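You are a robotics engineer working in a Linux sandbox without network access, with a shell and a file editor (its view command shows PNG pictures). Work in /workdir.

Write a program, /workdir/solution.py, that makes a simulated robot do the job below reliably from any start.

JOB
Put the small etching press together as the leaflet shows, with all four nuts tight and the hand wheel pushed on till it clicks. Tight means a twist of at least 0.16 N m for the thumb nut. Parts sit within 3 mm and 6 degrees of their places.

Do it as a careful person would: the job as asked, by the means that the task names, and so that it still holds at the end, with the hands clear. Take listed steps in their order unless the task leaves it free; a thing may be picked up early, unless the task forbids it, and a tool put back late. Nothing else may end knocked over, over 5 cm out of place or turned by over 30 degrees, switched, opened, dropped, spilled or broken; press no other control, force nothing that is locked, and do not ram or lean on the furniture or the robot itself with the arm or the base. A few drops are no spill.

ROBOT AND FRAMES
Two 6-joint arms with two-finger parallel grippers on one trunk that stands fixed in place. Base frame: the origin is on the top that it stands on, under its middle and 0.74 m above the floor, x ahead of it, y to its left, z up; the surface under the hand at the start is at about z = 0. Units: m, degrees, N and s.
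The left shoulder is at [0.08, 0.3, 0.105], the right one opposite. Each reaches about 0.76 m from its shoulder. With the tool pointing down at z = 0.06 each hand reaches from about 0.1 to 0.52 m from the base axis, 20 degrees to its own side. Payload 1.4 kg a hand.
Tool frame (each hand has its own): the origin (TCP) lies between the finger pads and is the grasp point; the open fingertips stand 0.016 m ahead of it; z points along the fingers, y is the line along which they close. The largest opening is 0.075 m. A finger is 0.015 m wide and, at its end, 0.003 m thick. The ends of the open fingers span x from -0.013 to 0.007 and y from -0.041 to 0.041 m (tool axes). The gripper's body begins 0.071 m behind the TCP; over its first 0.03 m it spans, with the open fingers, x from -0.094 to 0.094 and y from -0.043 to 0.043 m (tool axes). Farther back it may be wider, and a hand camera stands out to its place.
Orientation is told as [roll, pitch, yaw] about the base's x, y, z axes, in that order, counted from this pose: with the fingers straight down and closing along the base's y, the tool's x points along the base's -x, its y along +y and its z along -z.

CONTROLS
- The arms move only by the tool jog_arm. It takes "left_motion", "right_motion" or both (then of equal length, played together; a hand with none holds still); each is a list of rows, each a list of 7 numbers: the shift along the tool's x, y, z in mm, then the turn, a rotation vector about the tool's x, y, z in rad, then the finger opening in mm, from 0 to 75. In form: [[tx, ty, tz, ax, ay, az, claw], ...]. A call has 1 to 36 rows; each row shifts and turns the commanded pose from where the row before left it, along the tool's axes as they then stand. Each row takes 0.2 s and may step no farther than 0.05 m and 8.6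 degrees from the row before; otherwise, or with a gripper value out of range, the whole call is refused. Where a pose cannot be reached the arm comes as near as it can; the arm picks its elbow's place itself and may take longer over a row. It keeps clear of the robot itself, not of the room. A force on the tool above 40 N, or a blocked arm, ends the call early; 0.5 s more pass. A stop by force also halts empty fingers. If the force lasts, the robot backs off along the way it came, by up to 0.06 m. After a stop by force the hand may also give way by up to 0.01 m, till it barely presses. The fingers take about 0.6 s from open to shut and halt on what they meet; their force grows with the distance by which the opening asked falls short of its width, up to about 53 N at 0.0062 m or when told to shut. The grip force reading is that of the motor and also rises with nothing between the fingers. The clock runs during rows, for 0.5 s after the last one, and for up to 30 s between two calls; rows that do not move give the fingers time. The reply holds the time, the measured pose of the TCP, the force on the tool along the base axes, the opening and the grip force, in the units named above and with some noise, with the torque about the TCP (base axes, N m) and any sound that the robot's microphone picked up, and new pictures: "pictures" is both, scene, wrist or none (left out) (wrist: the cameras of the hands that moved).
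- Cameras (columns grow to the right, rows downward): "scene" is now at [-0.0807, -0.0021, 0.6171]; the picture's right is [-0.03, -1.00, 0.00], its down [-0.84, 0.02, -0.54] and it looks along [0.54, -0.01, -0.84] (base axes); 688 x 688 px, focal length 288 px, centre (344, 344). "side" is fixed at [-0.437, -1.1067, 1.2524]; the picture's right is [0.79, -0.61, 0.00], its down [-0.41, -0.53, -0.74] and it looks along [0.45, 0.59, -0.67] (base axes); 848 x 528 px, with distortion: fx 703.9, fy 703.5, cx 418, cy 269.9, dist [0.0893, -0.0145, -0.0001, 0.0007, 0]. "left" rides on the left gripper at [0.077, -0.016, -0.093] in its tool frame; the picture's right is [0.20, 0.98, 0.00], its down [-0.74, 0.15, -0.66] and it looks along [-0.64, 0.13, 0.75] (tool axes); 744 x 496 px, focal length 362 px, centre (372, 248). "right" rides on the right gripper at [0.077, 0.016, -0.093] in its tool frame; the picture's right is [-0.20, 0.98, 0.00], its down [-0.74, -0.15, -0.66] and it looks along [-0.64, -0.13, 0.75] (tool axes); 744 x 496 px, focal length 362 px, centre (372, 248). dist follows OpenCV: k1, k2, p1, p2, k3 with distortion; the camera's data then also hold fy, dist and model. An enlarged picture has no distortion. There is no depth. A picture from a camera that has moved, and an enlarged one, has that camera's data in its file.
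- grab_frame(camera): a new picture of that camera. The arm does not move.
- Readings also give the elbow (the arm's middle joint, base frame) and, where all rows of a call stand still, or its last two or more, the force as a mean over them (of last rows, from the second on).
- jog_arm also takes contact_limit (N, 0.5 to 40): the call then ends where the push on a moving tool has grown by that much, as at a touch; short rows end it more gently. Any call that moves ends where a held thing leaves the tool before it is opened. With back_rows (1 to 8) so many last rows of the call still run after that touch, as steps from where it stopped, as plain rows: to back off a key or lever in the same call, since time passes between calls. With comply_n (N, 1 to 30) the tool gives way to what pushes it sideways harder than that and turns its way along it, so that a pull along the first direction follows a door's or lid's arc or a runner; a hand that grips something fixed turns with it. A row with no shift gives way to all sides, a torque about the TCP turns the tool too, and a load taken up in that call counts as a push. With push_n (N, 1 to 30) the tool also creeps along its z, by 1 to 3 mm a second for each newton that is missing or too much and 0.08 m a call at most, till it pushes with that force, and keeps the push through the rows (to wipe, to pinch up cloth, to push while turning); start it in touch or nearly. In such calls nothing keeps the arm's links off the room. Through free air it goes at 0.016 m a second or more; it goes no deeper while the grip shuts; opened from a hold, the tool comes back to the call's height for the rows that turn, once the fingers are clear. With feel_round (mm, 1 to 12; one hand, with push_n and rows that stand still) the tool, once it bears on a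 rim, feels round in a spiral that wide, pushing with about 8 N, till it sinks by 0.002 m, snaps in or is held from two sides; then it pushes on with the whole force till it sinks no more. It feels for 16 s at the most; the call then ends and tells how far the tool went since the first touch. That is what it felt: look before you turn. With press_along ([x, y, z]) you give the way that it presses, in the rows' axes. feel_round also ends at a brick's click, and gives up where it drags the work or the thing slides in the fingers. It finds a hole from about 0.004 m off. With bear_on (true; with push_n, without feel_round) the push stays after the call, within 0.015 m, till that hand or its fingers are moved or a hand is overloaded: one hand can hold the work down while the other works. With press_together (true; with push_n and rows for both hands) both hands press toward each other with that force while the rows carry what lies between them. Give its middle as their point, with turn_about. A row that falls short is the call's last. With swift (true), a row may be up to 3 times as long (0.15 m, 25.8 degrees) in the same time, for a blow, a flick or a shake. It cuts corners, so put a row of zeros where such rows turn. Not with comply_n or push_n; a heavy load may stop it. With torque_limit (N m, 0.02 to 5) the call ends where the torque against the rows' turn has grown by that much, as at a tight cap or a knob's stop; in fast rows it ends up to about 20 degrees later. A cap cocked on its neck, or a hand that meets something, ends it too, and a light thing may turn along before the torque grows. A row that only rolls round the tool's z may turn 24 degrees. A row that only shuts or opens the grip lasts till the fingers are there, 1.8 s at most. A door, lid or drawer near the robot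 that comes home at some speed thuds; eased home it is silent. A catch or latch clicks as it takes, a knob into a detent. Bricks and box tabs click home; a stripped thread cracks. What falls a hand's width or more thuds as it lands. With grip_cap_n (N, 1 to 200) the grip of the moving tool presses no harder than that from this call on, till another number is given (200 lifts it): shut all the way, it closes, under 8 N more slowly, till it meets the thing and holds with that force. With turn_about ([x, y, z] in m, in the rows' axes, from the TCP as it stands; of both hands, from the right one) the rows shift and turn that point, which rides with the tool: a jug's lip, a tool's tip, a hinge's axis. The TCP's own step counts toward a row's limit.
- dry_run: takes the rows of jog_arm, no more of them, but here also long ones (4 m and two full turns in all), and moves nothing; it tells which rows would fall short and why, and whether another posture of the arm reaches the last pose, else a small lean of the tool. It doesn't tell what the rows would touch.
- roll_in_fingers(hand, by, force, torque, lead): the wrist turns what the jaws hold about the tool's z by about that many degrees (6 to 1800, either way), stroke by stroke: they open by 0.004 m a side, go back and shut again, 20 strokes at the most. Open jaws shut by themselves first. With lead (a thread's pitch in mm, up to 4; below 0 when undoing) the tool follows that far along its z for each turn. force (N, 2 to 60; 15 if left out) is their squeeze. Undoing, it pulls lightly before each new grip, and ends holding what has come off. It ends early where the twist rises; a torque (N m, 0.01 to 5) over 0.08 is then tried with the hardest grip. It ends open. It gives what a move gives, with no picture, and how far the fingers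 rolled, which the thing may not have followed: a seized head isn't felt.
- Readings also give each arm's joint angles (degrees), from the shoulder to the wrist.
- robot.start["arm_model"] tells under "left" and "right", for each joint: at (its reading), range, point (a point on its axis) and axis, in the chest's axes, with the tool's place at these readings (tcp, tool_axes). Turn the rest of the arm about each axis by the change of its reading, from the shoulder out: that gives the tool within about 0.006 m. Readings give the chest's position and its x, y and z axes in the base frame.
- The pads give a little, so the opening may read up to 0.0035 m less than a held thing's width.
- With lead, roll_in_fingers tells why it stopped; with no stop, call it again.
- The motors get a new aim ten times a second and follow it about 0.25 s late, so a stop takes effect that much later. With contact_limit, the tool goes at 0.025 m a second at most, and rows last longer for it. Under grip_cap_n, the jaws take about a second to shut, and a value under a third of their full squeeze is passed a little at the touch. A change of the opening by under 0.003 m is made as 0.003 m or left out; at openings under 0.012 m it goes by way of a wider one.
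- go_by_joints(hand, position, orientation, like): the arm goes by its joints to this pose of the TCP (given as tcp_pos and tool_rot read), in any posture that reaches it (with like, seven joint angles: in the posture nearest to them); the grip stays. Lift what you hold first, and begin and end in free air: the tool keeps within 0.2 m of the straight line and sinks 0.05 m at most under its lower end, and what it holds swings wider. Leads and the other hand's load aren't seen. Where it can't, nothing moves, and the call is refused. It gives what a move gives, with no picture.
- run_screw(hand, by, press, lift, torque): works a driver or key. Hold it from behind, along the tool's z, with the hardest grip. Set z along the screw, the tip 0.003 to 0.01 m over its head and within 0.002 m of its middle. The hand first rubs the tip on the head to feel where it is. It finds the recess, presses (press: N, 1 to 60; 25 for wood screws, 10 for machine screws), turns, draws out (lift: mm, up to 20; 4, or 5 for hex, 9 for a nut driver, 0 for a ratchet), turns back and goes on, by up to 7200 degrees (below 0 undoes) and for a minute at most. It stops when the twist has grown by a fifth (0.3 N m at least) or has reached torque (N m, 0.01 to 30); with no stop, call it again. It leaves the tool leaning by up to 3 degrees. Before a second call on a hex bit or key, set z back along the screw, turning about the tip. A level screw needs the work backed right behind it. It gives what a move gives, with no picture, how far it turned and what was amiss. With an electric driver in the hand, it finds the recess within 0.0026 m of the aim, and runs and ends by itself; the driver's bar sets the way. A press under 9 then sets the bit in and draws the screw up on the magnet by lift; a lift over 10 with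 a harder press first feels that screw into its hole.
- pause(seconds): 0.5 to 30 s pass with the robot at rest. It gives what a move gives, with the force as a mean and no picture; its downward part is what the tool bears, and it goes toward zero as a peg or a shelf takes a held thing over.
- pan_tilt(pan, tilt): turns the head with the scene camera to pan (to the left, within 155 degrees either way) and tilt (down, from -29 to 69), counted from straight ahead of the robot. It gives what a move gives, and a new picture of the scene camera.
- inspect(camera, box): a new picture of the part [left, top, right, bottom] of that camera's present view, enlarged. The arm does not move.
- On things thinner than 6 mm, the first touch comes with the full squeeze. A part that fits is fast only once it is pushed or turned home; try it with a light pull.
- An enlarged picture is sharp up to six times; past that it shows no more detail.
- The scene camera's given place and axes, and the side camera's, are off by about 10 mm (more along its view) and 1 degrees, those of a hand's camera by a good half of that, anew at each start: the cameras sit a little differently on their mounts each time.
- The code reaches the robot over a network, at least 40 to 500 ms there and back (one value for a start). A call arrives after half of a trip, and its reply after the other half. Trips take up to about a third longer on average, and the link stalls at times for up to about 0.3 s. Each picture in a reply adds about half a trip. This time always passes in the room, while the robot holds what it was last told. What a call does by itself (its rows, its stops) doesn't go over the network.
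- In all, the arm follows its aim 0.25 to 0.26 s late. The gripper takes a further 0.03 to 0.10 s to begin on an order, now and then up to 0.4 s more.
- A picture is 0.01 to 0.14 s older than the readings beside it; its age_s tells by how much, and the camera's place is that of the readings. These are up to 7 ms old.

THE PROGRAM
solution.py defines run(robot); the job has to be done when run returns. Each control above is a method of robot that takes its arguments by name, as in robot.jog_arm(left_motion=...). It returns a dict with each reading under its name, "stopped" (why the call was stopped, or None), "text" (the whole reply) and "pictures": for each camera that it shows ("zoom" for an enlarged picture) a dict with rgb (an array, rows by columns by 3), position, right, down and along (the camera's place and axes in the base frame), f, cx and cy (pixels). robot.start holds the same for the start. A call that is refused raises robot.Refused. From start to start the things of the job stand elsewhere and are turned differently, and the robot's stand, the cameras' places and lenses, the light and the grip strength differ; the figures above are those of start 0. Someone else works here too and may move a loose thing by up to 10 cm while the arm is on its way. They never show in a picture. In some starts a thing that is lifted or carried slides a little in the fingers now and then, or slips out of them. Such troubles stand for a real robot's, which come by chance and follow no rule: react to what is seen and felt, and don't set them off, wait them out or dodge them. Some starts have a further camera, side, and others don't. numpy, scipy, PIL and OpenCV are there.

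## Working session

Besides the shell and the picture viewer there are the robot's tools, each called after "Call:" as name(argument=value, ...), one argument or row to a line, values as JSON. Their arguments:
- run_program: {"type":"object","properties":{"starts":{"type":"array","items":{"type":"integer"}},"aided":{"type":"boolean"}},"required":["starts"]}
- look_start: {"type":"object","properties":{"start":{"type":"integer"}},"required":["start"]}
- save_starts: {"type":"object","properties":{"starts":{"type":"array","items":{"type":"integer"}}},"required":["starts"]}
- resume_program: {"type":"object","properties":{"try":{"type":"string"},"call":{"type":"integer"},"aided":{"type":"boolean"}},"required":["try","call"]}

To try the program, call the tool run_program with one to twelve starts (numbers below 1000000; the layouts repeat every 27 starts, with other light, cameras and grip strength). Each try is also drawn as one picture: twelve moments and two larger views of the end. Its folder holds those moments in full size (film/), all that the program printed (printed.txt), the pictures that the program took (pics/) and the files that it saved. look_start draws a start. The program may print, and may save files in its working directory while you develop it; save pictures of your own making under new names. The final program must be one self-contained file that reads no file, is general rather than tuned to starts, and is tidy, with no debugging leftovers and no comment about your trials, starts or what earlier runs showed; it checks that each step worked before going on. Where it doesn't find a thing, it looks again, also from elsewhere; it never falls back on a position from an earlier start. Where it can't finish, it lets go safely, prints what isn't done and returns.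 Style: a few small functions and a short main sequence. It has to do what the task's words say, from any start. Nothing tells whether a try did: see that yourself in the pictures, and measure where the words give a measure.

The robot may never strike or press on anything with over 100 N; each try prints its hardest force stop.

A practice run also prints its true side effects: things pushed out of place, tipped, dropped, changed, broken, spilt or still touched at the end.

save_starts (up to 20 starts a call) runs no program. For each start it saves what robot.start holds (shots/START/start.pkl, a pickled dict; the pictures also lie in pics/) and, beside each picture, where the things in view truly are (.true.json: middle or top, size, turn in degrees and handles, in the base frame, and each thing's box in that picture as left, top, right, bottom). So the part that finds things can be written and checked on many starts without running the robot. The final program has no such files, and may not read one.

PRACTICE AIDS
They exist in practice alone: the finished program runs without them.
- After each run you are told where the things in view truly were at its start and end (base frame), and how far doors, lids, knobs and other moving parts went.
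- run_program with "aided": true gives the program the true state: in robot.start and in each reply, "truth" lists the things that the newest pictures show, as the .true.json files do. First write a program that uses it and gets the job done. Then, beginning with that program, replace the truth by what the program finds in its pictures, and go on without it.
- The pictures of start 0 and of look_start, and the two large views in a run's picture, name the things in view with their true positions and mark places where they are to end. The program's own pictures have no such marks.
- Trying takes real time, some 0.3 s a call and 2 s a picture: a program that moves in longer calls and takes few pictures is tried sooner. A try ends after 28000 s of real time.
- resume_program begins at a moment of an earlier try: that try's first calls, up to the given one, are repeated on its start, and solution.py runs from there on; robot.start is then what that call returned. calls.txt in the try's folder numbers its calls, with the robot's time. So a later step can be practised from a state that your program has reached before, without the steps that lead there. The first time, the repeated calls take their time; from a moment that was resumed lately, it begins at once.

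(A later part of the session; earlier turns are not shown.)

```bash
cd /workdir/dev; cat p_3arm.py p_4find.py
```

```text
# ---------------------------------------------------------------- arms

HIGH = .14  # the tool clears the frame at this height
JOINTS = [0, 1, 3, 4, 5, 6]
FRICTION = np.array([.69, 1.32, 1.13, 1.18, 1.33, .9]) * DEG  # how far the command leads a moving joint
PLAY = np.array([.21, .06, .05, .06, .19, .09]) * DEG  # how far its reading leads it
RUN_UP = np.array([.9, .8, 1, -1, 1.7, 1.2]) * DEG  # a shorter move sticks and jumps
STIFFNESS = np.array([75, 80, 80, 10, 10, 6])  # N m per radian


def ease(count):
    return .5 - .5 * np.cos(np.linspace(0, np.pi, count + 1)[1:])


class Arm:
    """One arm. Joint angles count as the motors do; poses are the true ones, as far as they are known."""

    def __init__(self, robot, side):
        self.robot, self.side = robot, side
        model, chest = robot.start['arm_model'][side], np.array(robot.start['chest position'])
        self.home = np.radians(model['at'])[JOINTS]
        self.low, self.high = (np.radians(model['range'])[JOINTS] + (2.5 * DEG, -2.5 * DEG)).T
        self.points, self.axes = np.array(model['point'])[JOINTS] + chest, np.array(model['axis'])[JOINTS]
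        self.tool = pose(Rotation.from_matrix(np.transpose(model['tool_axes'])).as_matrix(), model['tcp'] + chest)
        self.errors, self.sightings, self.frame, self.held = np.zeros(9), [], None, np.eye(4)
        self.command, self.bias, self.claw, self.adrift = self.home, np.zeros(6), 75, False
        self.read(robot.start)
        self.command = self.aim = self.q
        self.mount = inv(self.chain(self.q)[0]) @ camera_pose(robot.start['pictures'][side])

    def chain(self, q):
        """The tool's pose by the motors, and its Jacobian."""
        at, axes, points = np.eye(4), [], []
        for turn, axis, point in zip(rot(self.axes * (q - self.home)[:, None]), self.axes, self.points):
            axes.append(at[:3, :3] @ axis)
            points.append(apply(at, point))
            at = at @ pose(turn, point - turn @ point)
        at = at @ self.tool
        return at, np.vstack([np.cross(axes, at[:3, 3] - points).T, np.transpose(axes)])

    def solve(self, goal, q, low=-np.inf, high=np.inf):
        """Joint angles for a pose; at a joint's end the tool leans rather than miss the place."""
        weight = np.array([1, 1, 1, .03, .03, .03])
        for _ in range(40):
            at, jacobian = self.chain(q)
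            miss, jacobian, free = weight * gap(at, goal), jacobian * weight[:, None], np.ones(6, bool)
            for _ in range(2):
                used = jacobian * free
                step = np.linalg.solve(used.T @ used + 1e-7 * np.eye(6), used.T @ miss)
                free &= ~((q >= high) & (step > 0) | (q <= low) & (step < 0))
            q = np.clip(q + step * .3 / max(.3, np.abs(step).max()), low, high)
            if np.abs(step).max() < 1e-5:
                break
        return q

    def place(self, q, errors=None):
        errors = self.errors if errors is None else errors
        return shift(*errors[6:]) @ self.chain(q + errors[:6])[0]

    def joints(self, goal, near=None):
        offset = self.errors[:6]
        near = self.posture(goal) if near is None else near
        return self.solve(shift(*-self.errors[6:]) @ goal, near + offset, self.low + offset, self.high + offset) - offset

    def reaches(self, goal):
        return norm(gap(self.place(self.joints(goal)), goal) / (.002, .002, .002, .04, .04, .04)) < 1

    def strain(self, goal):
        """How awkward a pose is: a rolled wrist counts a little, joints at their ends count a lot."""
        q = self.joints(goal)
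        ends = np.maximum(6 * DEG - np.minimum(q - self.low, self.high - q), 0).sum()
        return .1 * q[5] ** 2 + 5 * ends + 30 * norm(gap(self.place(q), goal) * (10, 10, 10, 1, 1, 1))

    def posture(self, goal):
        """Rough joint angles for a pose, with the elbow up."""
        out = goal[:3, 3] - .1 * goal[:3, 2] - self.points[0]
        bearing, heading = np.arctan2(out[1], out[0]), np.arctan2(-goal[0, 1], goal[1, 1])
        roll = wrap((heading - bearing) / DEG) * DEG
        return np.array([bearing * np.sign(self.axes[0, 2]), .2, 1.6, 1.2, np.pi / 2, -roll * np.sign(self.axes[0, 2])])

    @property
    def pose(self):
        return self.place(self.q)

    def read(self, reply):
        turn = Rotation.from_euler('xyz', reply[self.side + '_tool_rot'], degrees=True).as_matrix()
        at = pose(turn, reply[self.side + '_tcp_pos']) @ spin('y', 180)
        q = self.solve(at, np.radians(reply[self.side + '_joint angles'])[JOINTS])
        self.q = q - PLAY * np.clip((self.command - q - self.bias) / (FRICTION - PLAY), -1, 1)
        self.width, self.reply = reply[self.side + '_width'] / MM, reply

    def learn(self, frame):
        """Fit the joints' offsets so that the frame, seen from many postures, stands upright and in one place."""
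        in_tool = inv(self.pose) @ frame
        self.sightings = [s for s in self.sightings if np.abs(s[0] - self.q).max() > 4 * DEG][-11:] + [(self.q, in_tool)]

        def misses(errors):
            seen = np.array([gap(upright(frame), self.place(q, errors) @ at) for q, at in self.sightings])
            seen -= seen.mean(0) * (1, 1, 0, 0, 0, 1)
            return np.r_[np.ravel(seen / (MM, MM, MM, .005, .005, .012)), errors / (.01, .01, .01, .04, .04, .05, .008, .008, .004)]
        self.errors = least_squares(misses, self.errors, loss='soft_l1', x_scale=.01, max_nfev=8).x
        return self.pose @ in_tool

    def rows(self, commands):
        """Rows for jog_arm that pass through these commanded joint angles, and the angles of each row."""
        steps = [self.command]
        for command in commands:
            change = gap(self.chain(steps[-1])[0], self.chain(command)[0])
            count = int(max(norm(change[:3]) / .04, norm(change[3:]) / .135)) + 1
            steps += list(np.linspace(steps[-1], command, count + 1)[1:])
        poses = [self.chain(q)[0] for q in steps]
        moves = [untwist(inv(a) @ b) / (MM, MM, MM, 1, 1, 1) for a, b in zip(poses, poses[1:])]
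        return [[*move.tolist(), float(self.claw)] for move in moves], steps[1:]

    def send(self, commands, **options):
        rows, steps = self.rows(commands)
        for k in range(0, len(rows), 36):
            reply = self.robot.jog_arm(**{self.side + '_motion': rows[k:k + 36]}, **options)
            self.command = steps[k:k + 36][-1]
            self.read(reply)
            if reply['stopped'] or 'out of reach' in reply['text']:
                self.lose_track()
                raise Trouble(f"the {self.side} arm was stopped ({reply['stopped'] or 'out of reach'})")

    def lose_track(self):
        self.command, self.bias, self.adrift = self.q, np.zeros(6), True

    def reset(self):
        """In free air: make sure of the command, which the robot changes by itself at a stop or a release."""
        if self.adrift:
            at, self.adrift = self.chain(self.command)[0] @ spin('y', 180), False
            with contextlib.suppress(self.robot.Refused):
                self.read(self.robot.go_by_joints(
                    hand=self.side, position=at[:3, 3].tolist(), like=self.reply[self.side + '_joint angles'],
                    orientation=Rotation.from_matrix(at[:3, :3]).as_euler('xyz', degrees=True).tolist()))

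    def follow(self, path, free=True, **options):
        """Move through these joint angles, each joint led by its friction and its load."""
        start, commands = self.q, []
        lead, way, anchor = np.clip(self.command - start - self.bias, -.6 * FRICTION, .6 * FRICTION), np.zeros(6), start
        idle = np.abs(np.array(path) - start).max(0) < .2 * DEG
        for q in path:
            moves = (np.abs(q - anchor) > .03 * DEG) & ~idle
            way, anchor = np.where(moves, np.sign(q - anchor), way), np.where(moves, q, anchor)
            lead = np.where(moves, way * FRICTION, lead)
            commands.append(np.clip(anchor + self.bias + lead, self.low - 2 * DEG, self.high + 2 * DEG))
        self.send(commands, **options)
        went = free & (np.abs(np.array(path) - path[-1]).max(0) > .7 * DEG)
        self.bias = self.bias + went * np.clip(.6 * (self.command - self.q - lead - self.bias), -.7 * DEG, .7 * DEG)
        self.aim = np.where(idle, self.aim, self.command - lead - self.bias)

    def line(self, goal, step=.01, free=True):
        start, path = self.pose, [self.q]
        change = gap(start, goal)
        for share in ease(int(max(norm(change[:3]) / step, norm(change[3:]) / step / 7)) + 3):
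            path.append(self.joints(between(start, goal, share), path[-1]))
        self.follow(path[1:], free)

    def miss(self, goal):
        """Where the held thing is, seen from its goal."""
        return untwist(inv(goal) @ self.pose @ self.held)

    def run_up(self, q, run):
        """Come to these angles from one side, so that the friction is the same each time."""
        count = int(np.abs(q - run - self.q).max() / .03) + 3
        self.follow([self.q + (q - run - self.q) * share for share in ease(count)] + list(np.linspace(q - run, q, 7)[1:]))

    def approach(self, goal):
        q = self.joints(goal @ inv(self.held), self.q)
        run = np.linalg.solve(self.chain(q)[1], np.r_[goal[:3, 2] * -.006, 0, 0, 0])
        self.run_up(q, np.where(np.abs(run) > .5 * DEG, np.sign(run) * np.maximum(np.abs(run), np.abs(RUN_UP)), RUN_UP))

    def nudge(self, goal):
        """Make good the held thing's sideways miss with the wrist alone."""
        at, jacobian = self.chain(self.q + self.errors[:6])
        speeds = jacobian[:3] + np.cross(jacobian[3:].T, at[:3, :3] @ self.held[:3, 3]).T
        slopes = np.vstack([goal[:3, :2].T @ speeds, goal[:3, 2] @ jacobian[3:]])
        change = np.r_[0, 0, 0, np.linalg.solve(slopes[:, 3:], -self.miss(goal)[[0, 1, 5]])]
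        moves = np.abs(change) > np.array([1, 1, 1, .08, .08, .4]) * DEG
        self.run_up(np.where(moves, self.aim + .6 * change, self.q), RUN_UP * moves)

    def steer(self, look, within, tries=14):
        """Bring the held thing to the goal that look() finds in each new picture, that closely across its z."""
        for _ in range(tries):
            goal = look()
            miss = self.miss(goal)
            note('STEER', fmt(miss))
            if max(norm(miss[:2]), abs(miss[2]), norm(miss[3:5]) * .07) > max(2.5 * MM, within):
                self.approach(goal)
            elif norm(miss[[0, 1, 5]] * (1, 1, .025)) > within:
                self.nudge(goal)
            else:
                return goal
        return look()

    def dip(self, depth):
        """Go down by the shoulder alone, which is straight down at the height of the studs."""
        change = np.eye(6)[1] * -depth / self.chain(self.q)[1][2, 1]
        self.follow(np.linspace(self.q, self.q + change, 7)[1:], False)

    def slide(self, goal, height, step=.002, free=False):
        """Take the held thing straight to a height over its goal."""
        self.line(goal @ shift(z=height) @ inv(self.held), step, free)

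    def lower(self, goal):
        """Take the held thing toward its goal until it bears on something; gives the height that is left."""
        while True:
            height = self.miss(goal)[2]
            step = np.clip(height + .004, .004, .01)
            self.slide(goal, height - step)
            left = self.miss(goal)[2]
            note('LOWER', fmt(self.miss(goal)))
            if height - left < .3 * step or left < -.002:
                return left

    def swing(self, goal):
        change = self.joints(goal) - self.q
        count = int(np.abs(change / (.07, .07, .07, .1, .1, .12)).max()) + 4
        self.follow([self.q + change * share for share in ease(count)])

    def travel(self, goal, height):
        """Go up to a height, over, and down to the goal."""
        def raised(at):
            return shift(z=max(0, height - at[2, 3])) @ at
        if self.pose[2, 3] < height - .01:
            self.line(raised(self.pose), .02)
        self.reset()
        self.swing(raised(goal))
        if goal[2, 3] < height - MM:
            self.line(goal, .02)

    def drag(self, goals):
        """Take a load along: the command leads by more and more, until the joints keep up."""
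        last = self.q
        for goal in goals + goals[-1:] * 8:
            if norm(gap(self.pose, goals[-1]) / (.007, .007, 1, 1, 1, .04)) < 1:
                return
            lead, last = self.command - last + .7 * (last - self.q), self.joints(goal, self.q)
            self.send([np.clip(last + np.clip(lead, -.25, .25), self.low, self.high)])

    def park(self, outward=85):
        bearing = outward if self.side == 'left' else -outward
        self.travel(flat(*self.points[0, :2], 0, bearing) @ pinch(.26, 0, .135, 0), HIGH)

    def relax(self):
        """Take the push out of the command."""
        self.bias = np.zeros(6)
        for _ in range(2):
            self.send(np.linspace(self.command, self.q, 3)[1:])

    def grip(self, opening, force=200):
        self.claw, self.adrift = opening, self.adrift or self.claw == 0
        with contextlib.suppress(Trouble):
            self.send([self.command], grip_cap_n=force)

    def view(self, blockers=()):
        picture = self.robot.grab_frame(camera=self.side)['pictures'][self.side]
        return View(picture, self.pose @ self.mount, [(finger_shape(round(self.width)), self.pose), *blockers])

    def find_fingers(self):
        """Measure where the camera sits on the hand."""
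        view = self.view()
        view.blockers = []
        seen, score = match(view, finger_shape(round(self.width, 1)), self.pose, freedom(self.pose, view.pose, 5, .5), 800)
        if score > .8:
            self.mount = inv(seen) @ view.pose
        return score > .8


# ---------------------------------------------------------------- finding things

# Against the table's: log of red to green, of blue to green and of brightness; then how far each strays.
COLOURS = {
    'table': (0, 0, -.2, .08, .06, .35), 'shade': (.2, -.1, -1.8, .2, .16, .5), 'brown': (.3, -.09, -.85, .13, .09, .4),
    'blue': (-.49, .41, -1.25, .22, .15, .6), 'grey': (-.06, .12, -1.1, .1, .08, .7),
    'green': (-.24, 0, -1, .1, .1, .45), 'white': (-.07, .13, .3, .08, .07, .2),
    'brass': (.15, -.6, -.5, .15, .25, .8), 'red': (.78, .06, -.55, .3, .12, .6),
}
LOOKS = {  # the sets of colours that it may show, the height at which it lies, and the height of its middle
    'frame': (['blue', 'blue green white'], 0, .02), 'tray': (['brown shade green white brass red'], 0, .01),
    'bed plate': (['green'], .013, .016), 'felt': (['white'], .013, .015), 'hand wheel': (['red'], .003, .025),
    'bearing bar': (['brass'], .016, .022), 'lower roller': (['grey', 'grey white table'], .019, .019),
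    'thumb nut': (['grey', 'grey shade'], .002, .011),
}
TABLE = np.dstack(np.meshgrid(np.arange(.62, 0, -MM), np.arange(.64, -.68, -MM), 0, indexing='ij'))


def leaning(at):
    """The ways in which a round part may lean on a tray's rim."""
    return [at @ spin('z', turn) @ shift(z=.003) @ spin('x', 22) @ spin('z', -turn) for turn in range(0, 360, 60)]


class Overhead(View):
    """Pictures taken from one place, redrawn as one that looks straight down, and sorted by colour."""

    def __init__(self, views):
        eye, rgb = views[0].pose[:3, 3], np.zeros(TABLE.shape, np.uint8)
        for view in views:
            cv2.remap(view.rgb, np.float32(view.pixels(TABLE)), None, cv2.INTER_LINEAR, rgb, cv2.BORDER_TRANSPARENT)
        cy, cx, _ = (TABLE[0, 0] - eye) / MM + .5
        super().__init__(dict(rgb=rgb, f=eye[2] / MM, cx=cx, cy=cy), flat(*eye, -90) @ spin('x', 180))
        red, green, blue = np.log(self.smooth[::2, ::2] + 3).transpose(2, 0, 1)
        tint, self.open = np.dstack([red - green, blue - green, (red + green + blue) / 3]), rgb[::2, ::2].max(2)
        shown = tint[self.open > 0]
        tint -= np.median(shown[shown[:, 2] > np.quantile(shown[:, 2], .6)], 0)
        costs = [(((tint - c[:3]) / c[3:]) ** 2 / 2 + np.log(c[3:])).sum(2) for c in COLOURS.values()]
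        self.colours = np.array(list(COLOURS))[np.argmin(costs, 0)]

    def cells(self, points):
        return tuple(np.clip(np.int32(self.pixels(points) / 2 + .5)[..., ::-1], 0, np.subtract(self.open.shape, 1)).T)

    def cover(self, points):
        """Look for nothing more where these points appear."""
        cv2.fillConvexPoly(self.open, cv2.convexHull(np.int32(self.pixels(points) / 2 + .5)), 0)

    def sunk(self, seen, height):
        """A pose set upright and moved along the line of sight to a height."""
        eye = self.pose[:3, 3]
        return flat(*eye + (seen[:3, 3] - eye) * (eye[2] - height) / (eye[2] - seen[2, 3]), yaw_of(seen))

    def blobs(self, name, count):
        """Poses at which a thing's footprint covers its colour and its surroundings do not, and how well."""
        (colours, height, middle), corners, merits = LOOKS[name], SHAPES[name].corners, []
        size, eye = int(norm(corners[:, :2], axis=1).max() / .002) + 6, self.pose[:3, 3]
        patches = [np.float32(np.isin(self.colours, some.split())) for some in colours]
        for yaw in range(0, 180, 10):
            inside = np.zeros((2 * size + 1,) * 2, np.float32)
            outline = size - apply(spin('z', yaw), corners)[:, 1::-1] / .002
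            cv2.fillConvexPoly(inside, cv2.convexHull(np.int32(outline.round())), 1)
            ring = cv2.dilate(inside, np.ones((9, 9))) - inside
            merits.append(np.max([cv2.filter2D(patch, -1, inside / inside.sum() - ring / ring.sum()) for patch in patches], 0))
        places = eye + (TABLE[::2, ::2] - eye) * (1 - middle / eye[2])
        merit = np.max(merits, 0) * (self.open > 0) * (np.abs(places[..., :2] - (.31, 0)) < (.23, .62)).all(2)
        for _ in range(count):
            cell = np.unravel_index(merit.argmax(), merit.shape)
            if merit[cell] > .15:
                yield flat(*places[cell][:2], height, 10 * np.argmax([m[cell] for m in merits])), merit[cell]
            merit[norm(places - places[cell], axis=2) < size * .0015] = 0

    def fit(self, shape, guess, spread=1, lean=0):
        ways = np.vstack([freedom(guess, guess, (4 * spread, 4 * spread, 0), (lean, lean, 4 * spread)),
                          freedom(guess, shift(*self.pose[:3, 3]), (0, 0, 10), 0)])
        return match(self, shape, guess, ways, 200 * spread ** 2)

    def trays(self):
        fits = [self.fit(SHAPES['tray'], guess, 2) for guess, _ in self.blobs('tray', 3)]
        return [self.sunk(seen, 0) for seen, score in fits if score > .55]

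    def find(self, name, count):
        """The likeliest poses of a kind of part, by colour and edges together."""
        shape, nut, fits, found = SHAPES[name], name == 'thumb nut', [], []
        for guess, merit in self.blobs(name, count and count + 4):
            seen, score = self.fit(shape, guess)
            if nut and score < .8:
                seen, score = best([(seen, score + .05)] + [self.fit(shape, at, 1, 5) for at in leaning(guess)])
            fits.append((seen, merit + score))
        for seen, merit in sorted(fits, key=lambda fit: -fit[1]):
            if merit > (1.5 if nut else 1.2) and len(found) < count and self.open[self.cells(apply(seen, shape.corners.mean(0)))]:
                self.cover(apply(seen, shape.corners))
                found.append(self.sunk(seen, LOOKS[name][1]))
        return found

    def parts(self, names):
        """The poses of these parts by their names. The top roller is told by its brass collar."""
        kinds = [name.replace('top', 'lower') for name in names]
        found = {name: self.find(name, kinds.count(name)) for name in LOOKS if name not in ('frame', 'tray')}
        collar = MM * np.array(box(range(-8, 9, 2), range(48, 58, 2), (5,)))
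        rollers, found['lower roller'], found['top roller'] = found['lower roller'], [], []
        for at in rollers:
            at, brass = best((end, (self.colours[self.cells(apply(end, collar))] == 'brass').sum()) for end in (at, at @ spin('z', 180)))
            found['top roller' if brass > 3 else 'lower roller'].append(at)
        return found


def label_side(view, frame):
    """How much more of the yellow WHEEL SIDE label lies on the blue base toward the frame's +y than toward its -y."""
    points = MM * np.array(box(range(-20, 21, 2), (50.5, -50.5), (6.8,)))
    points = points[~SHAPES['frame'].hides(apply(inv(frame), view.pose[:3, 3]), points)]
    cells = np.int32(view.pixels(apply(frame, points)).round())
    shown = ((cells >= 0) & (cells < view.size)).all(1)
    red, _, blue = view.smooth[cells[shown, 1], cells[shown, 0]].T
    return np.sign(red - blue) @ np.sign(points[shown, 1])


def head_view(robot, arms):
    """The table in three enlarged pictures of the head's camera, without the shoulders."""
    scene, tiles = View(robot.pan_tilt(pan=0, tilt=57)['pictures']['scene']), []
    for y in (.38, -.02, -.42):
        half = .4 * scene.f
        middle = np.clip(scene.pixels(np.array([.27, y, 0])), half, scene.size - half)
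        tiles.append(robot.inspect(camera='scene', box=np.int32([*middle - half, *middle + half]).tolist()))
    table = Overhead([View(tile['pictures']['zoom']) for tile in tiles])
    for arm in arms:
        table.cover(MM * drum([(45, 0), (45, 150)]) + arm.points[0] * (1, 1, 0))
    return table
```

```bash
cd /workdir/dev; cat p_5job.py p_6part.py
```

```text
# ---------------------------------------------------------------- what is known of the table

class Job:
    """The frame with what is mounted on it, and the loose things."""

    def __init__(self, robot, parts):
        self.robot, self.todo = robot, list(parts)
        self.left, self.right = self.arms = Arm(robot, 'left'), Arm(robot, 'right')
        self.frame, self.built, self.trays, self.loose = None, SHAPES['frame'], [], {}
        self.drift = np.eye(4)  # from where the head sees things to where the hands find them
        self.busy, self.brought, self.tried = None, None, []

    def use(self, arm):
        """Get the other arm out of the way."""
        if self.busy not in (None, arm):
            self.busy.park()
        self.busy = arm
        return arm

    def see_frame(self, arm, view, spread=1.):
        """The frame's pose in a picture of this arm, which also teaches the arm its errors."""
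        guess = self.frame if arm.frame is None else arm.frame
        ways = np.vstack([freedom(guess, guess, (8, 8, 0), (0, 0, 3)), freedom(guess, view.pose, 3, 1.5)]) * spread
        seen, score = match(view, self.built, guess, ways, int(400 * spread ** 2) + 100)
        if score < .5:
            if spread > 3:
                raise Trouble('the frame is not where it was')
            self.frame_moved(guess)
            return self.see_frame(arm, view, 3.5)
        arm.frame = arm.learn(seen)
        view.move(arm.pose @ arm.mount)
        self.frame = upright(arm.frame)
        return arm.frame

    def frame_moved(self, to):
        self.frame = upright(to)
        for arm in self.arms:
            arm.frame, arm.sightings = None, []

    def posts(self, with_frame=True):
        """What stands about, as rows of x, y, radius and height: tray rims, loose things, the pole, the shoulders."""
        rim = [(x * .125, y * .123, 0) for t in np.linspace(-1, 1, 40) for x, y in ((t, 1), (t, -1), (1, t), (-1, t))]
        posts = [(*place[:2], .003, .02) for tray in self.trays for place in apply(tray, rim)]
        posts += [(.03, 0, .05, 1), (.08, .3, .08, 1), (.08, -.3, .08, 1)]
        for name, places in self.loose.items():
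            posts += [(*at[:2, 3], .012 if name == 'thumb nut' else .028, at[2, 3] + .032) for at in places]
        for x, y, _ in box(np.linspace(-.08, .08, 9), (-.035, 0, .035), (0,)) * with_frame:
            posts.append((*apply(self.frame, (x, y, 0))[:2], .022, .11 if abs(x) < .03 else .055))
        return np.array(posts)


def room(posts, points):
    """How far points are from the posts that stand as high as they."""
    apart = norm(points[:, None, :2] - posts[:, :2], axis=2) - posts[:, 2]
    return np.where(points[:, 2:] < posts[:, 3], apart, 1).min(1)


def find_frame(job, table):
    known = [] if job.frame is None else [inv(job.drift) @ job.frame]
    guesses = known + [guess @ spin('z', turn) for guess, _ in table.blobs('frame', 2) for turn in (0, -25, 25)]
    seen, score = best(table.fit(job.built, guess, 2) for guess in guesses)
    if score < .5:
        raise Trouble('the frame is not to be seen')
    table.cover(apply(seen, job.built.corners))
    ends = (seen, seen @ spin('z', 180))
    seen = table.sunk(max(ends, key=lambda at: label_side(table, at) + 10 * guesses[0][:3, 0] @ at[:3, 0] * len(known)), 0)
    if known and norm(gap(known[0], seen) / (.045, .045, 1, 1, 1, .15)) < 1:
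        job.drift = shift(*gap(seen, job.frame)[:3])
    else:
        job.frame_moved(job.drift @ seen)


def survey(job, outward=85):
    """Park the arms and find the frame, the trays and the parts that are still loose."""
    for arm in job.arms:
        arm.park(outward)
    table, job.busy = head_view(job.robot, job.arms), None
    find_frame(job, table)
    job.trays = [job.drift @ at for at in table.trays()] or job.trays
    found = table.parts([part.name for part in job.todo])
    job.loose = {name: [job.drift @ at for at in places] for name, places in found.items()}
    note('SURVEY', fmt(untwist(job.frame)), fmt(untwist(job.drift)), len(job.trays), {k: [(a[:2, 3] * 1e3).round().tolist() for a in v] for k, v in job.loose.items() if v})


def seek(job, name):
    """Look for a part with the arms here and there, then through the hands' cameras."""
    for outward in (85, 20):
        if not job.loose[name]:
            survey(job, outward)
    for arm, outward in itertools.product(job.arms, (60, 30, 0, -30, -60)):
        if not job.loose[name]:
            job.use(arm).park(outward)
            table = Overhead([arm.view()])
            table.cover(apply(job.frame, job.built.corners))
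            job.loose[name] = table.parts([part.name for part in job.todo])[name]
    if not job.loose[name]:
        raise Trouble(f'no {name} is to be seen')


# ---------------------------------------------------------------- the frame

def frame_station(job):
    """The free spot nearest to the one where both arms reach down onto the frame, wheel side to the left."""
    rim, posts = np.array(box(np.linspace(-.1, .1, 9), (-.055, 0, .055), (0,))), job.posts(False)
    spots = [shift(x, y) for x in np.arange(.195, .24, .01) for y in np.arange(-.1, .1, .005)]
    return max(spots, key=lambda at: 5 * min(room(posts, apply(at, rim)).min(), .015) - norm(at[:2, 3] - (.2, -.03)))


def frame_route(job, station):
    """Poses of the frame on its way: to a spot with room, round, and on to the station."""
    spots = np.array(box(np.arange(.2, .3, .005), np.arange(-.12, .15, .005), (0,)))
    spot = spots[np.argmax(5 * np.minimum(room(job.posts(False), spots), .13) - norm(spots - station[:3, 3], axis=1)), :2]
    yaw, route = yaw_of(job.frame), [job.frame]
    for stop in ([flat(*spot, 0, yaw), shift(*spot)] if abs(yaw) > 20 else []) + [station]:
        start = route[-1]
        change = gap(start, stop)
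        count = int(max(norm(change[:3]) / .015, norm(change[3:]) / .13)) + 1
        route += [between(start, stop, (k + 1) / count) for k in range(count)]
    return route


def best_hold(job, route):
    """The arm and the grip on an end wall that take the frame farthest along its route."""
    def progress(hold):
        arm, grip = hold
        angles = [arm.joints(at @ grip) for at in route]
        good = [arm.reaches(at @ grip) and (at @ grip)[0, 3] < .43 and abs(q[5]) < 1.85 for at, q in zip(route, angles)]
        count = (good + [False]).index(False)
        return count, -max(norm((at @ grip)[:2, 3] - arm.points[0, :2]) for at in route[:count + 1])
    holds = [(arm, pinch(x, 0, .017, heading)) for arm in job.arms for x in (.0796, -.0796) for heading in (90, -90)]
    hold = max(holds, key=progress)
    return *hold, route[:progress(hold)[0]]


def drag_frame(job, route):
    arm, grip, route = best_hold(job, route)
    if len(route) < 2:
        raise Trouble('no arm reaches the frame')
    job.use(arm).grip(45)
    arm.travel(shift(z=.105) @ job.frame @ grip, HIGH)
    view = arm.view()
    frame = job.see_frame(arm, view, 3)
    note('LABEL', label_side(view, frame))
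    if label_side(view, frame) < -8:
        return job.frame_moved(frame @ spin('z', 180))
    arm.line(shift(z=.04) @ frame @ grip)
    frame = job.see_frame(arm, arm.view())
    arm.line(frame @ grip)
    arm.grip(0)
    held = inv(frame) @ arm.pose
    try:
        if not 7 < arm.width < 13:
            raise Trouble("the frame's end wall is not in the fingers")
        arm.drag([shift(z=MM) @ at @ held for at in route[1:]])
    finally:
        arm.relax()
        arm.grip(40)
        job.frame_moved(arm.pose @ inv(held))
        arm.line(shift(z=.105) @ job.frame @ grip, .02)
    job.see_frame(arm, arm.view(), 2)


def calibrate(job, arm):
    """Look at the frame from two postures."""
    job.use(arm).grip(75)
    for heading, lean in ((-80 if arm.side == 'left' else 80, 15), (0, 8)):
        arm.travel(job.frame @ spin('z', heading) @ pinch(.025, 0, .13, 0, lean), HIGH)
        job.see_frame(arm, arm.view(), 2)
        note('CAL', np.degrees(arm.errors[:6]).round(1), arm.errors[6:] * 1e3)


def place_frame(job):
    """Bring the frame to where both arms reach down onto it, and let them measure it there."""
    station = frame_station(job)
    for within in np.linspace(.018, .035, 7):
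        miss = gap(job.frame, station)
        note('FRAME', fmt(miss), tr(robot_log, 'press frame'))
        if norm(miss[:2]) < within and abs(miss[5]) < 7 * DEG:
            calibrate(job, job.right)
            calibrate(job, job.left)
            return survey(job)
        drag_frame(job, frame_route(job, station))
    raise Trouble('the frame could not be brought within reach')


# ---------------------------------------------------------------- taking and laying in

class Part(NamedTuple):
    name: str
    side: str
    seat: np.ndarray  # in the frame
    grip: np.ndarray  # in the part
    width: float  # mm, between the fingers
    clear: float  # over the seat: where it clears the frame,
    rim: float  # where it meets its guides,
    slack: float  # and where it may be let go
    turns: int = 2  # in how many turns about its z it looks the same
    force: float = 200

    @property
    def shape(self):
        return SHAPES[self.name]


LOWER_ROLLER = Part('lower roller', 'left', shift(z=.0245), pinch(0, .0095, -.004, -90, 13), 28, .1, .066, .014)
BED = Part('bed plate', 'left', shift(z=.0385), pinch(.054, 0, -.002, 0, 8), 56, .078, .004, .002)
FELT = Part('felt', 'right', shift(z=.0445), pinch(.047, 0, -.001, 0), 52, .07, .001, .007, force=12)
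TOP_ROLLER = Part('top roller', 'left', shift(z=.0625), pinch(0, .002, -.004, -90, 10), 28, .064, .028, .004, 1)
BARS = [Part('bearing bar', 'right', shift(0, y, .0775), pinch(0, 0, .002, 0, 8), 16, .044, .022, .004) for y in (.041, -.041)]
NUTS = [Part('thumb nut', 'right', shift(x, y, .0875), pinch(0, 0, .0045, 0), 22.6, .032, .0125, .0085, 24)
        for y in (.041, -.041) for x in (.026, -.026)]
WHEEL = Part('hand wheel', 'left', shift(0, .0535, .0625) @ spin('x', -90) @ spin('z', -90),
             pinch(0, 0, .0225, 0, -35) @ shift(z=.008), 56, .05, .0175, .005, 24)


def holds(arm, part):
    return arm.claw == 0 and abs(arm.width - part.width) < 4


def turned(part, at):
    return [at @ spin('z', 360 * k / part.turns) for k in range(part.turns)]


def see_lying(job, arm, part, at, spread):
    """A part's pose in a new picture; round parts may lean on a tray's rim."""
    def fit(guess):
        ways = np.vstack([freedom(guess, guess, (6, 6, 1.5), (lean, lean, 4 * (not lean))), freedom(guess, view.pose, 2, .7)])
        return match(view, part.shape, guess, ways * spread, int(300 * spread ** 2) + 100)
    view, lean = arm.view([(job.built, job.frame)]), 3 * (part.turns > 2)
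    seen, score = fit(at)
    if lean and spread > 1 and (score < .5 or part.name == 'thumb nut'):
        seen, score = best([(seen, score + .03)] + [fit(guess) for guess in leaning(at)])
    if score < .5:
        raise Trouble(f'the {part.name} is not where it was')
    return seen


def see_held(arm, view, part):
    at = arm.pose @ arm.held
    seen, score = match(view, part.shape, at, freedom(at, arm.pose, (2, .4, 2), (.7, 4, .7)), 200)
    if score < .3:
        raise Trouble(f'the {part.name} is not seen in the fingers')
    arm.held = inv(arm.pose) @ seen
    view.blockers.append((part.shape, seen))


def best_grip(job, arm, part, at):
    """The turn of a part and the grip on it that leave the hand room in an easy posture, and their merit."""
    def rate(turn, lean):
        grip = shift(z=.009) @ spin('y', lean) @ shift(z=-.009) @ part.grip
        tool = at @ turn @ grip
        failed = sum(norm(gap(tool, other) / (.03, .03, .03, .5, .5, .5)) < 1 for other in job.tried)
        space = min(room(posts, apply(tool, hand)).min(), .008)
        return (turn, grip), 100 * space - arm.strain(tool) - 2 * (lean * DEG) ** 2 - .5 * failed
    half, posts = part.width / 2 + 6, job.posts()
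    posts = posts[norm(posts[:, :2] - at[:2, 3], axis=1) > MM]
    hand = MM * np.array(box((-10, 6), (-half - 3, half + 3), (13,)) + box((-27, 7), (-half - 6, half + 6), (-13,)) +
                         box((-90, 0, 95), (-43, 0, 43), (-75,)))
    leans = (0, -15, 15, -30, 30) if .7 < at[2, 2] < .98 and part.turns > 2 else (0,)
    return best(rate(turn, lean) for turn in turned(part, np.eye(4)) for lean in leans)


def take(job, arm, part, at):
    """Pick a part up; leaves its pose in the tool with the arm."""
    def look():
        nonlocal seen
        seen = see_lying(job, arm, part, seen, 1)
        return seen @ shift(z=.018)
    job.use(arm).grip(min(part.width + 11, 75))
    (turn, grip), _ = best_grip(job, arm, part, at)
    job.tried.append(at @ turn @ grip)
    arm.travel(at @ turn @ shift(z=.07) @ grip @ shift(x=.02), HIGH)
    seen = see_lying(job, arm, part, at, 2.5)
    if seen[2, 2] < .98:
        (turn, grip), _ = best_grip(job, arm, part, pose(seen[:3, :3], at[:3, 3]))
    seen, arm.held = seen @ turn, inv(grip)
    arm.travel(seen @ shift(z=.025) @ grip, min(seen[2, 3] + .07, HIGH))
    arm.steer(look, 1.5 * MM, 5)
    for gain in (1, 1.5):
        if arm.miss(seen)[2] > MM:
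            arm.line(along(seen, -gain * arm.miss(seen)[2]) @ arm.pose, .003, False)
    note('GRASP', part.name, fmt(arm.miss(seen)))
    arm.held = shift(y=-(inv(arm.pose) @ seen)[1, 3]) @ inv(arm.pose) @ seen
    arm.grip(0, part.force)
    if not holds(arm, part):
        raise Trouble(f'the {part.name} is not in the fingers')
    job.loose[part.name] = [other for other in job.loose[part.name] if norm(gap(other, seen)[:2]) > .025]
    job.tried.pop()
    arm.line(along(seen, .03) @ arm.pose)
    see_held(arm, arm.view(), part)
    note('HELD', fmt(gap(inv(grip), arm.held)))


def hover(job, arm, part):
    """Go over a part's seat; gives the seat, turned as it suits the arm."""
    frame = job.frame if arm.frame is None else arm.frame
    seat = min(turned(part, part.seat), key=lambda at: arm.strain(frame @ at @ shift(z=part.rim) @ inv(arm.held)))
    above = frame @ seat @ shift(z=part.clear) @ inv(arm.held)
    job.use(arm).travel(above, max(above[2, 3], .125))
    job.brought = part
    return seat


def lay_in(job, arm, part):
    """Aim the held part at its guides and feel it down them; where it lands on their rim, try again."""
    def look(height):
        view = arm.view()
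        see_held(arm, view, part)
        return job.see_frame(arm, view) @ seat @ shift(z=height)
    seat, near = hover(job, arm, part), part.rim + .0045
    goal = arm.steer(lambda: look(part.clear), 3.5 * MM, 3) @ shift(z=-part.clear)
    for x, y in [(0, 0)] * 2 + [(.5, 0), (-.5, 0), (0, .5), (0, -.5)] * 2:
        arm.slide(goal, near + .006, .006, arm.miss(goal)[2] > near)
        goal = arm.steer(lambda: look(near) @ shift(x * MM, y * MM), .7 * MM) @ shift(z=-near)
        if part.seat[2, 3] > .07:
            arm.dip(arm.miss(goal)[2] - part.rim + .004)
        arm.lower(goal)
        miss = arm.miss(look(0))
        note('LOW', part.name, fmt(miss))
        if miss[2] < part.slack and norm(miss[:2]) < (6 if part.rim > .01 else 1.6) * MM:
            return
    raise Trouble(f'the {part.name} does not go in')


def let_go(arm, part, away):
    arm.relax()
    arm.grip(min(part.width + 12, 75))
    arm.line(away @ arm.pose, free=False)


def put_down(job, arm, part, takers=()):
    """Set a held part down in the open, where the takers (arm and part) can get at it; gives its pose."""
    def merit(spot):
        return sum(best_grip(job, hand, it._replace(turns=min(it.turns, 8)), spot)[1] for hand, it in ((arm, part), *takers))
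    posts, size = job.posts(), norm(part.shape.corners[:, :2], axis=1).max()
    spots = np.array(box(np.arange(.14, .41, .025), np.arange(-.2, .21, .025), (0,)))
    space = room(posts, spots)
    spot = max((shift(*spot) for spot in spots[space >= min(size + .025, space.max())]), key=merit)
    goal = shift(z=-part.shape.corners[:, 2].min()) @ spot @ best_grip(job, arm, part, spot)[0][0]
    note('PUT', fmt(untwist(goal)))
    job.use(arm).travel(shift(z=.02) @ goal @ inv(arm.held), HIGH)
    arm.lower(goal)
    at = upright(arm.pose @ arm.held, goal[2, 3])
    let_go(arm, part, shift(z=.05))
    return at


def see_seat(job, arm, part, spread=1):
    """Where the part lies in the frame, and how well it is seen there."""
    view = arm.view()
    frame = job.see_frame(arm, view)
    view.blockers.append((job.built, frame))
    seat = frame @ part.seat
    seen, score = match(view, part.shape, seat, freedom(seat, seat, (2, 2, 3), (1, 1, 2)) * spread, 400 * spread ** 2)
    return inv(frame) @ seen, score


def seated(part, at, height=.0035):
    miss = untwist(inv(part.seat) @ at)
    return norm(miss[:2]) < .0025 and abs(miss[2]) < height and norm(miss[3:]) < 4 * DEG
```

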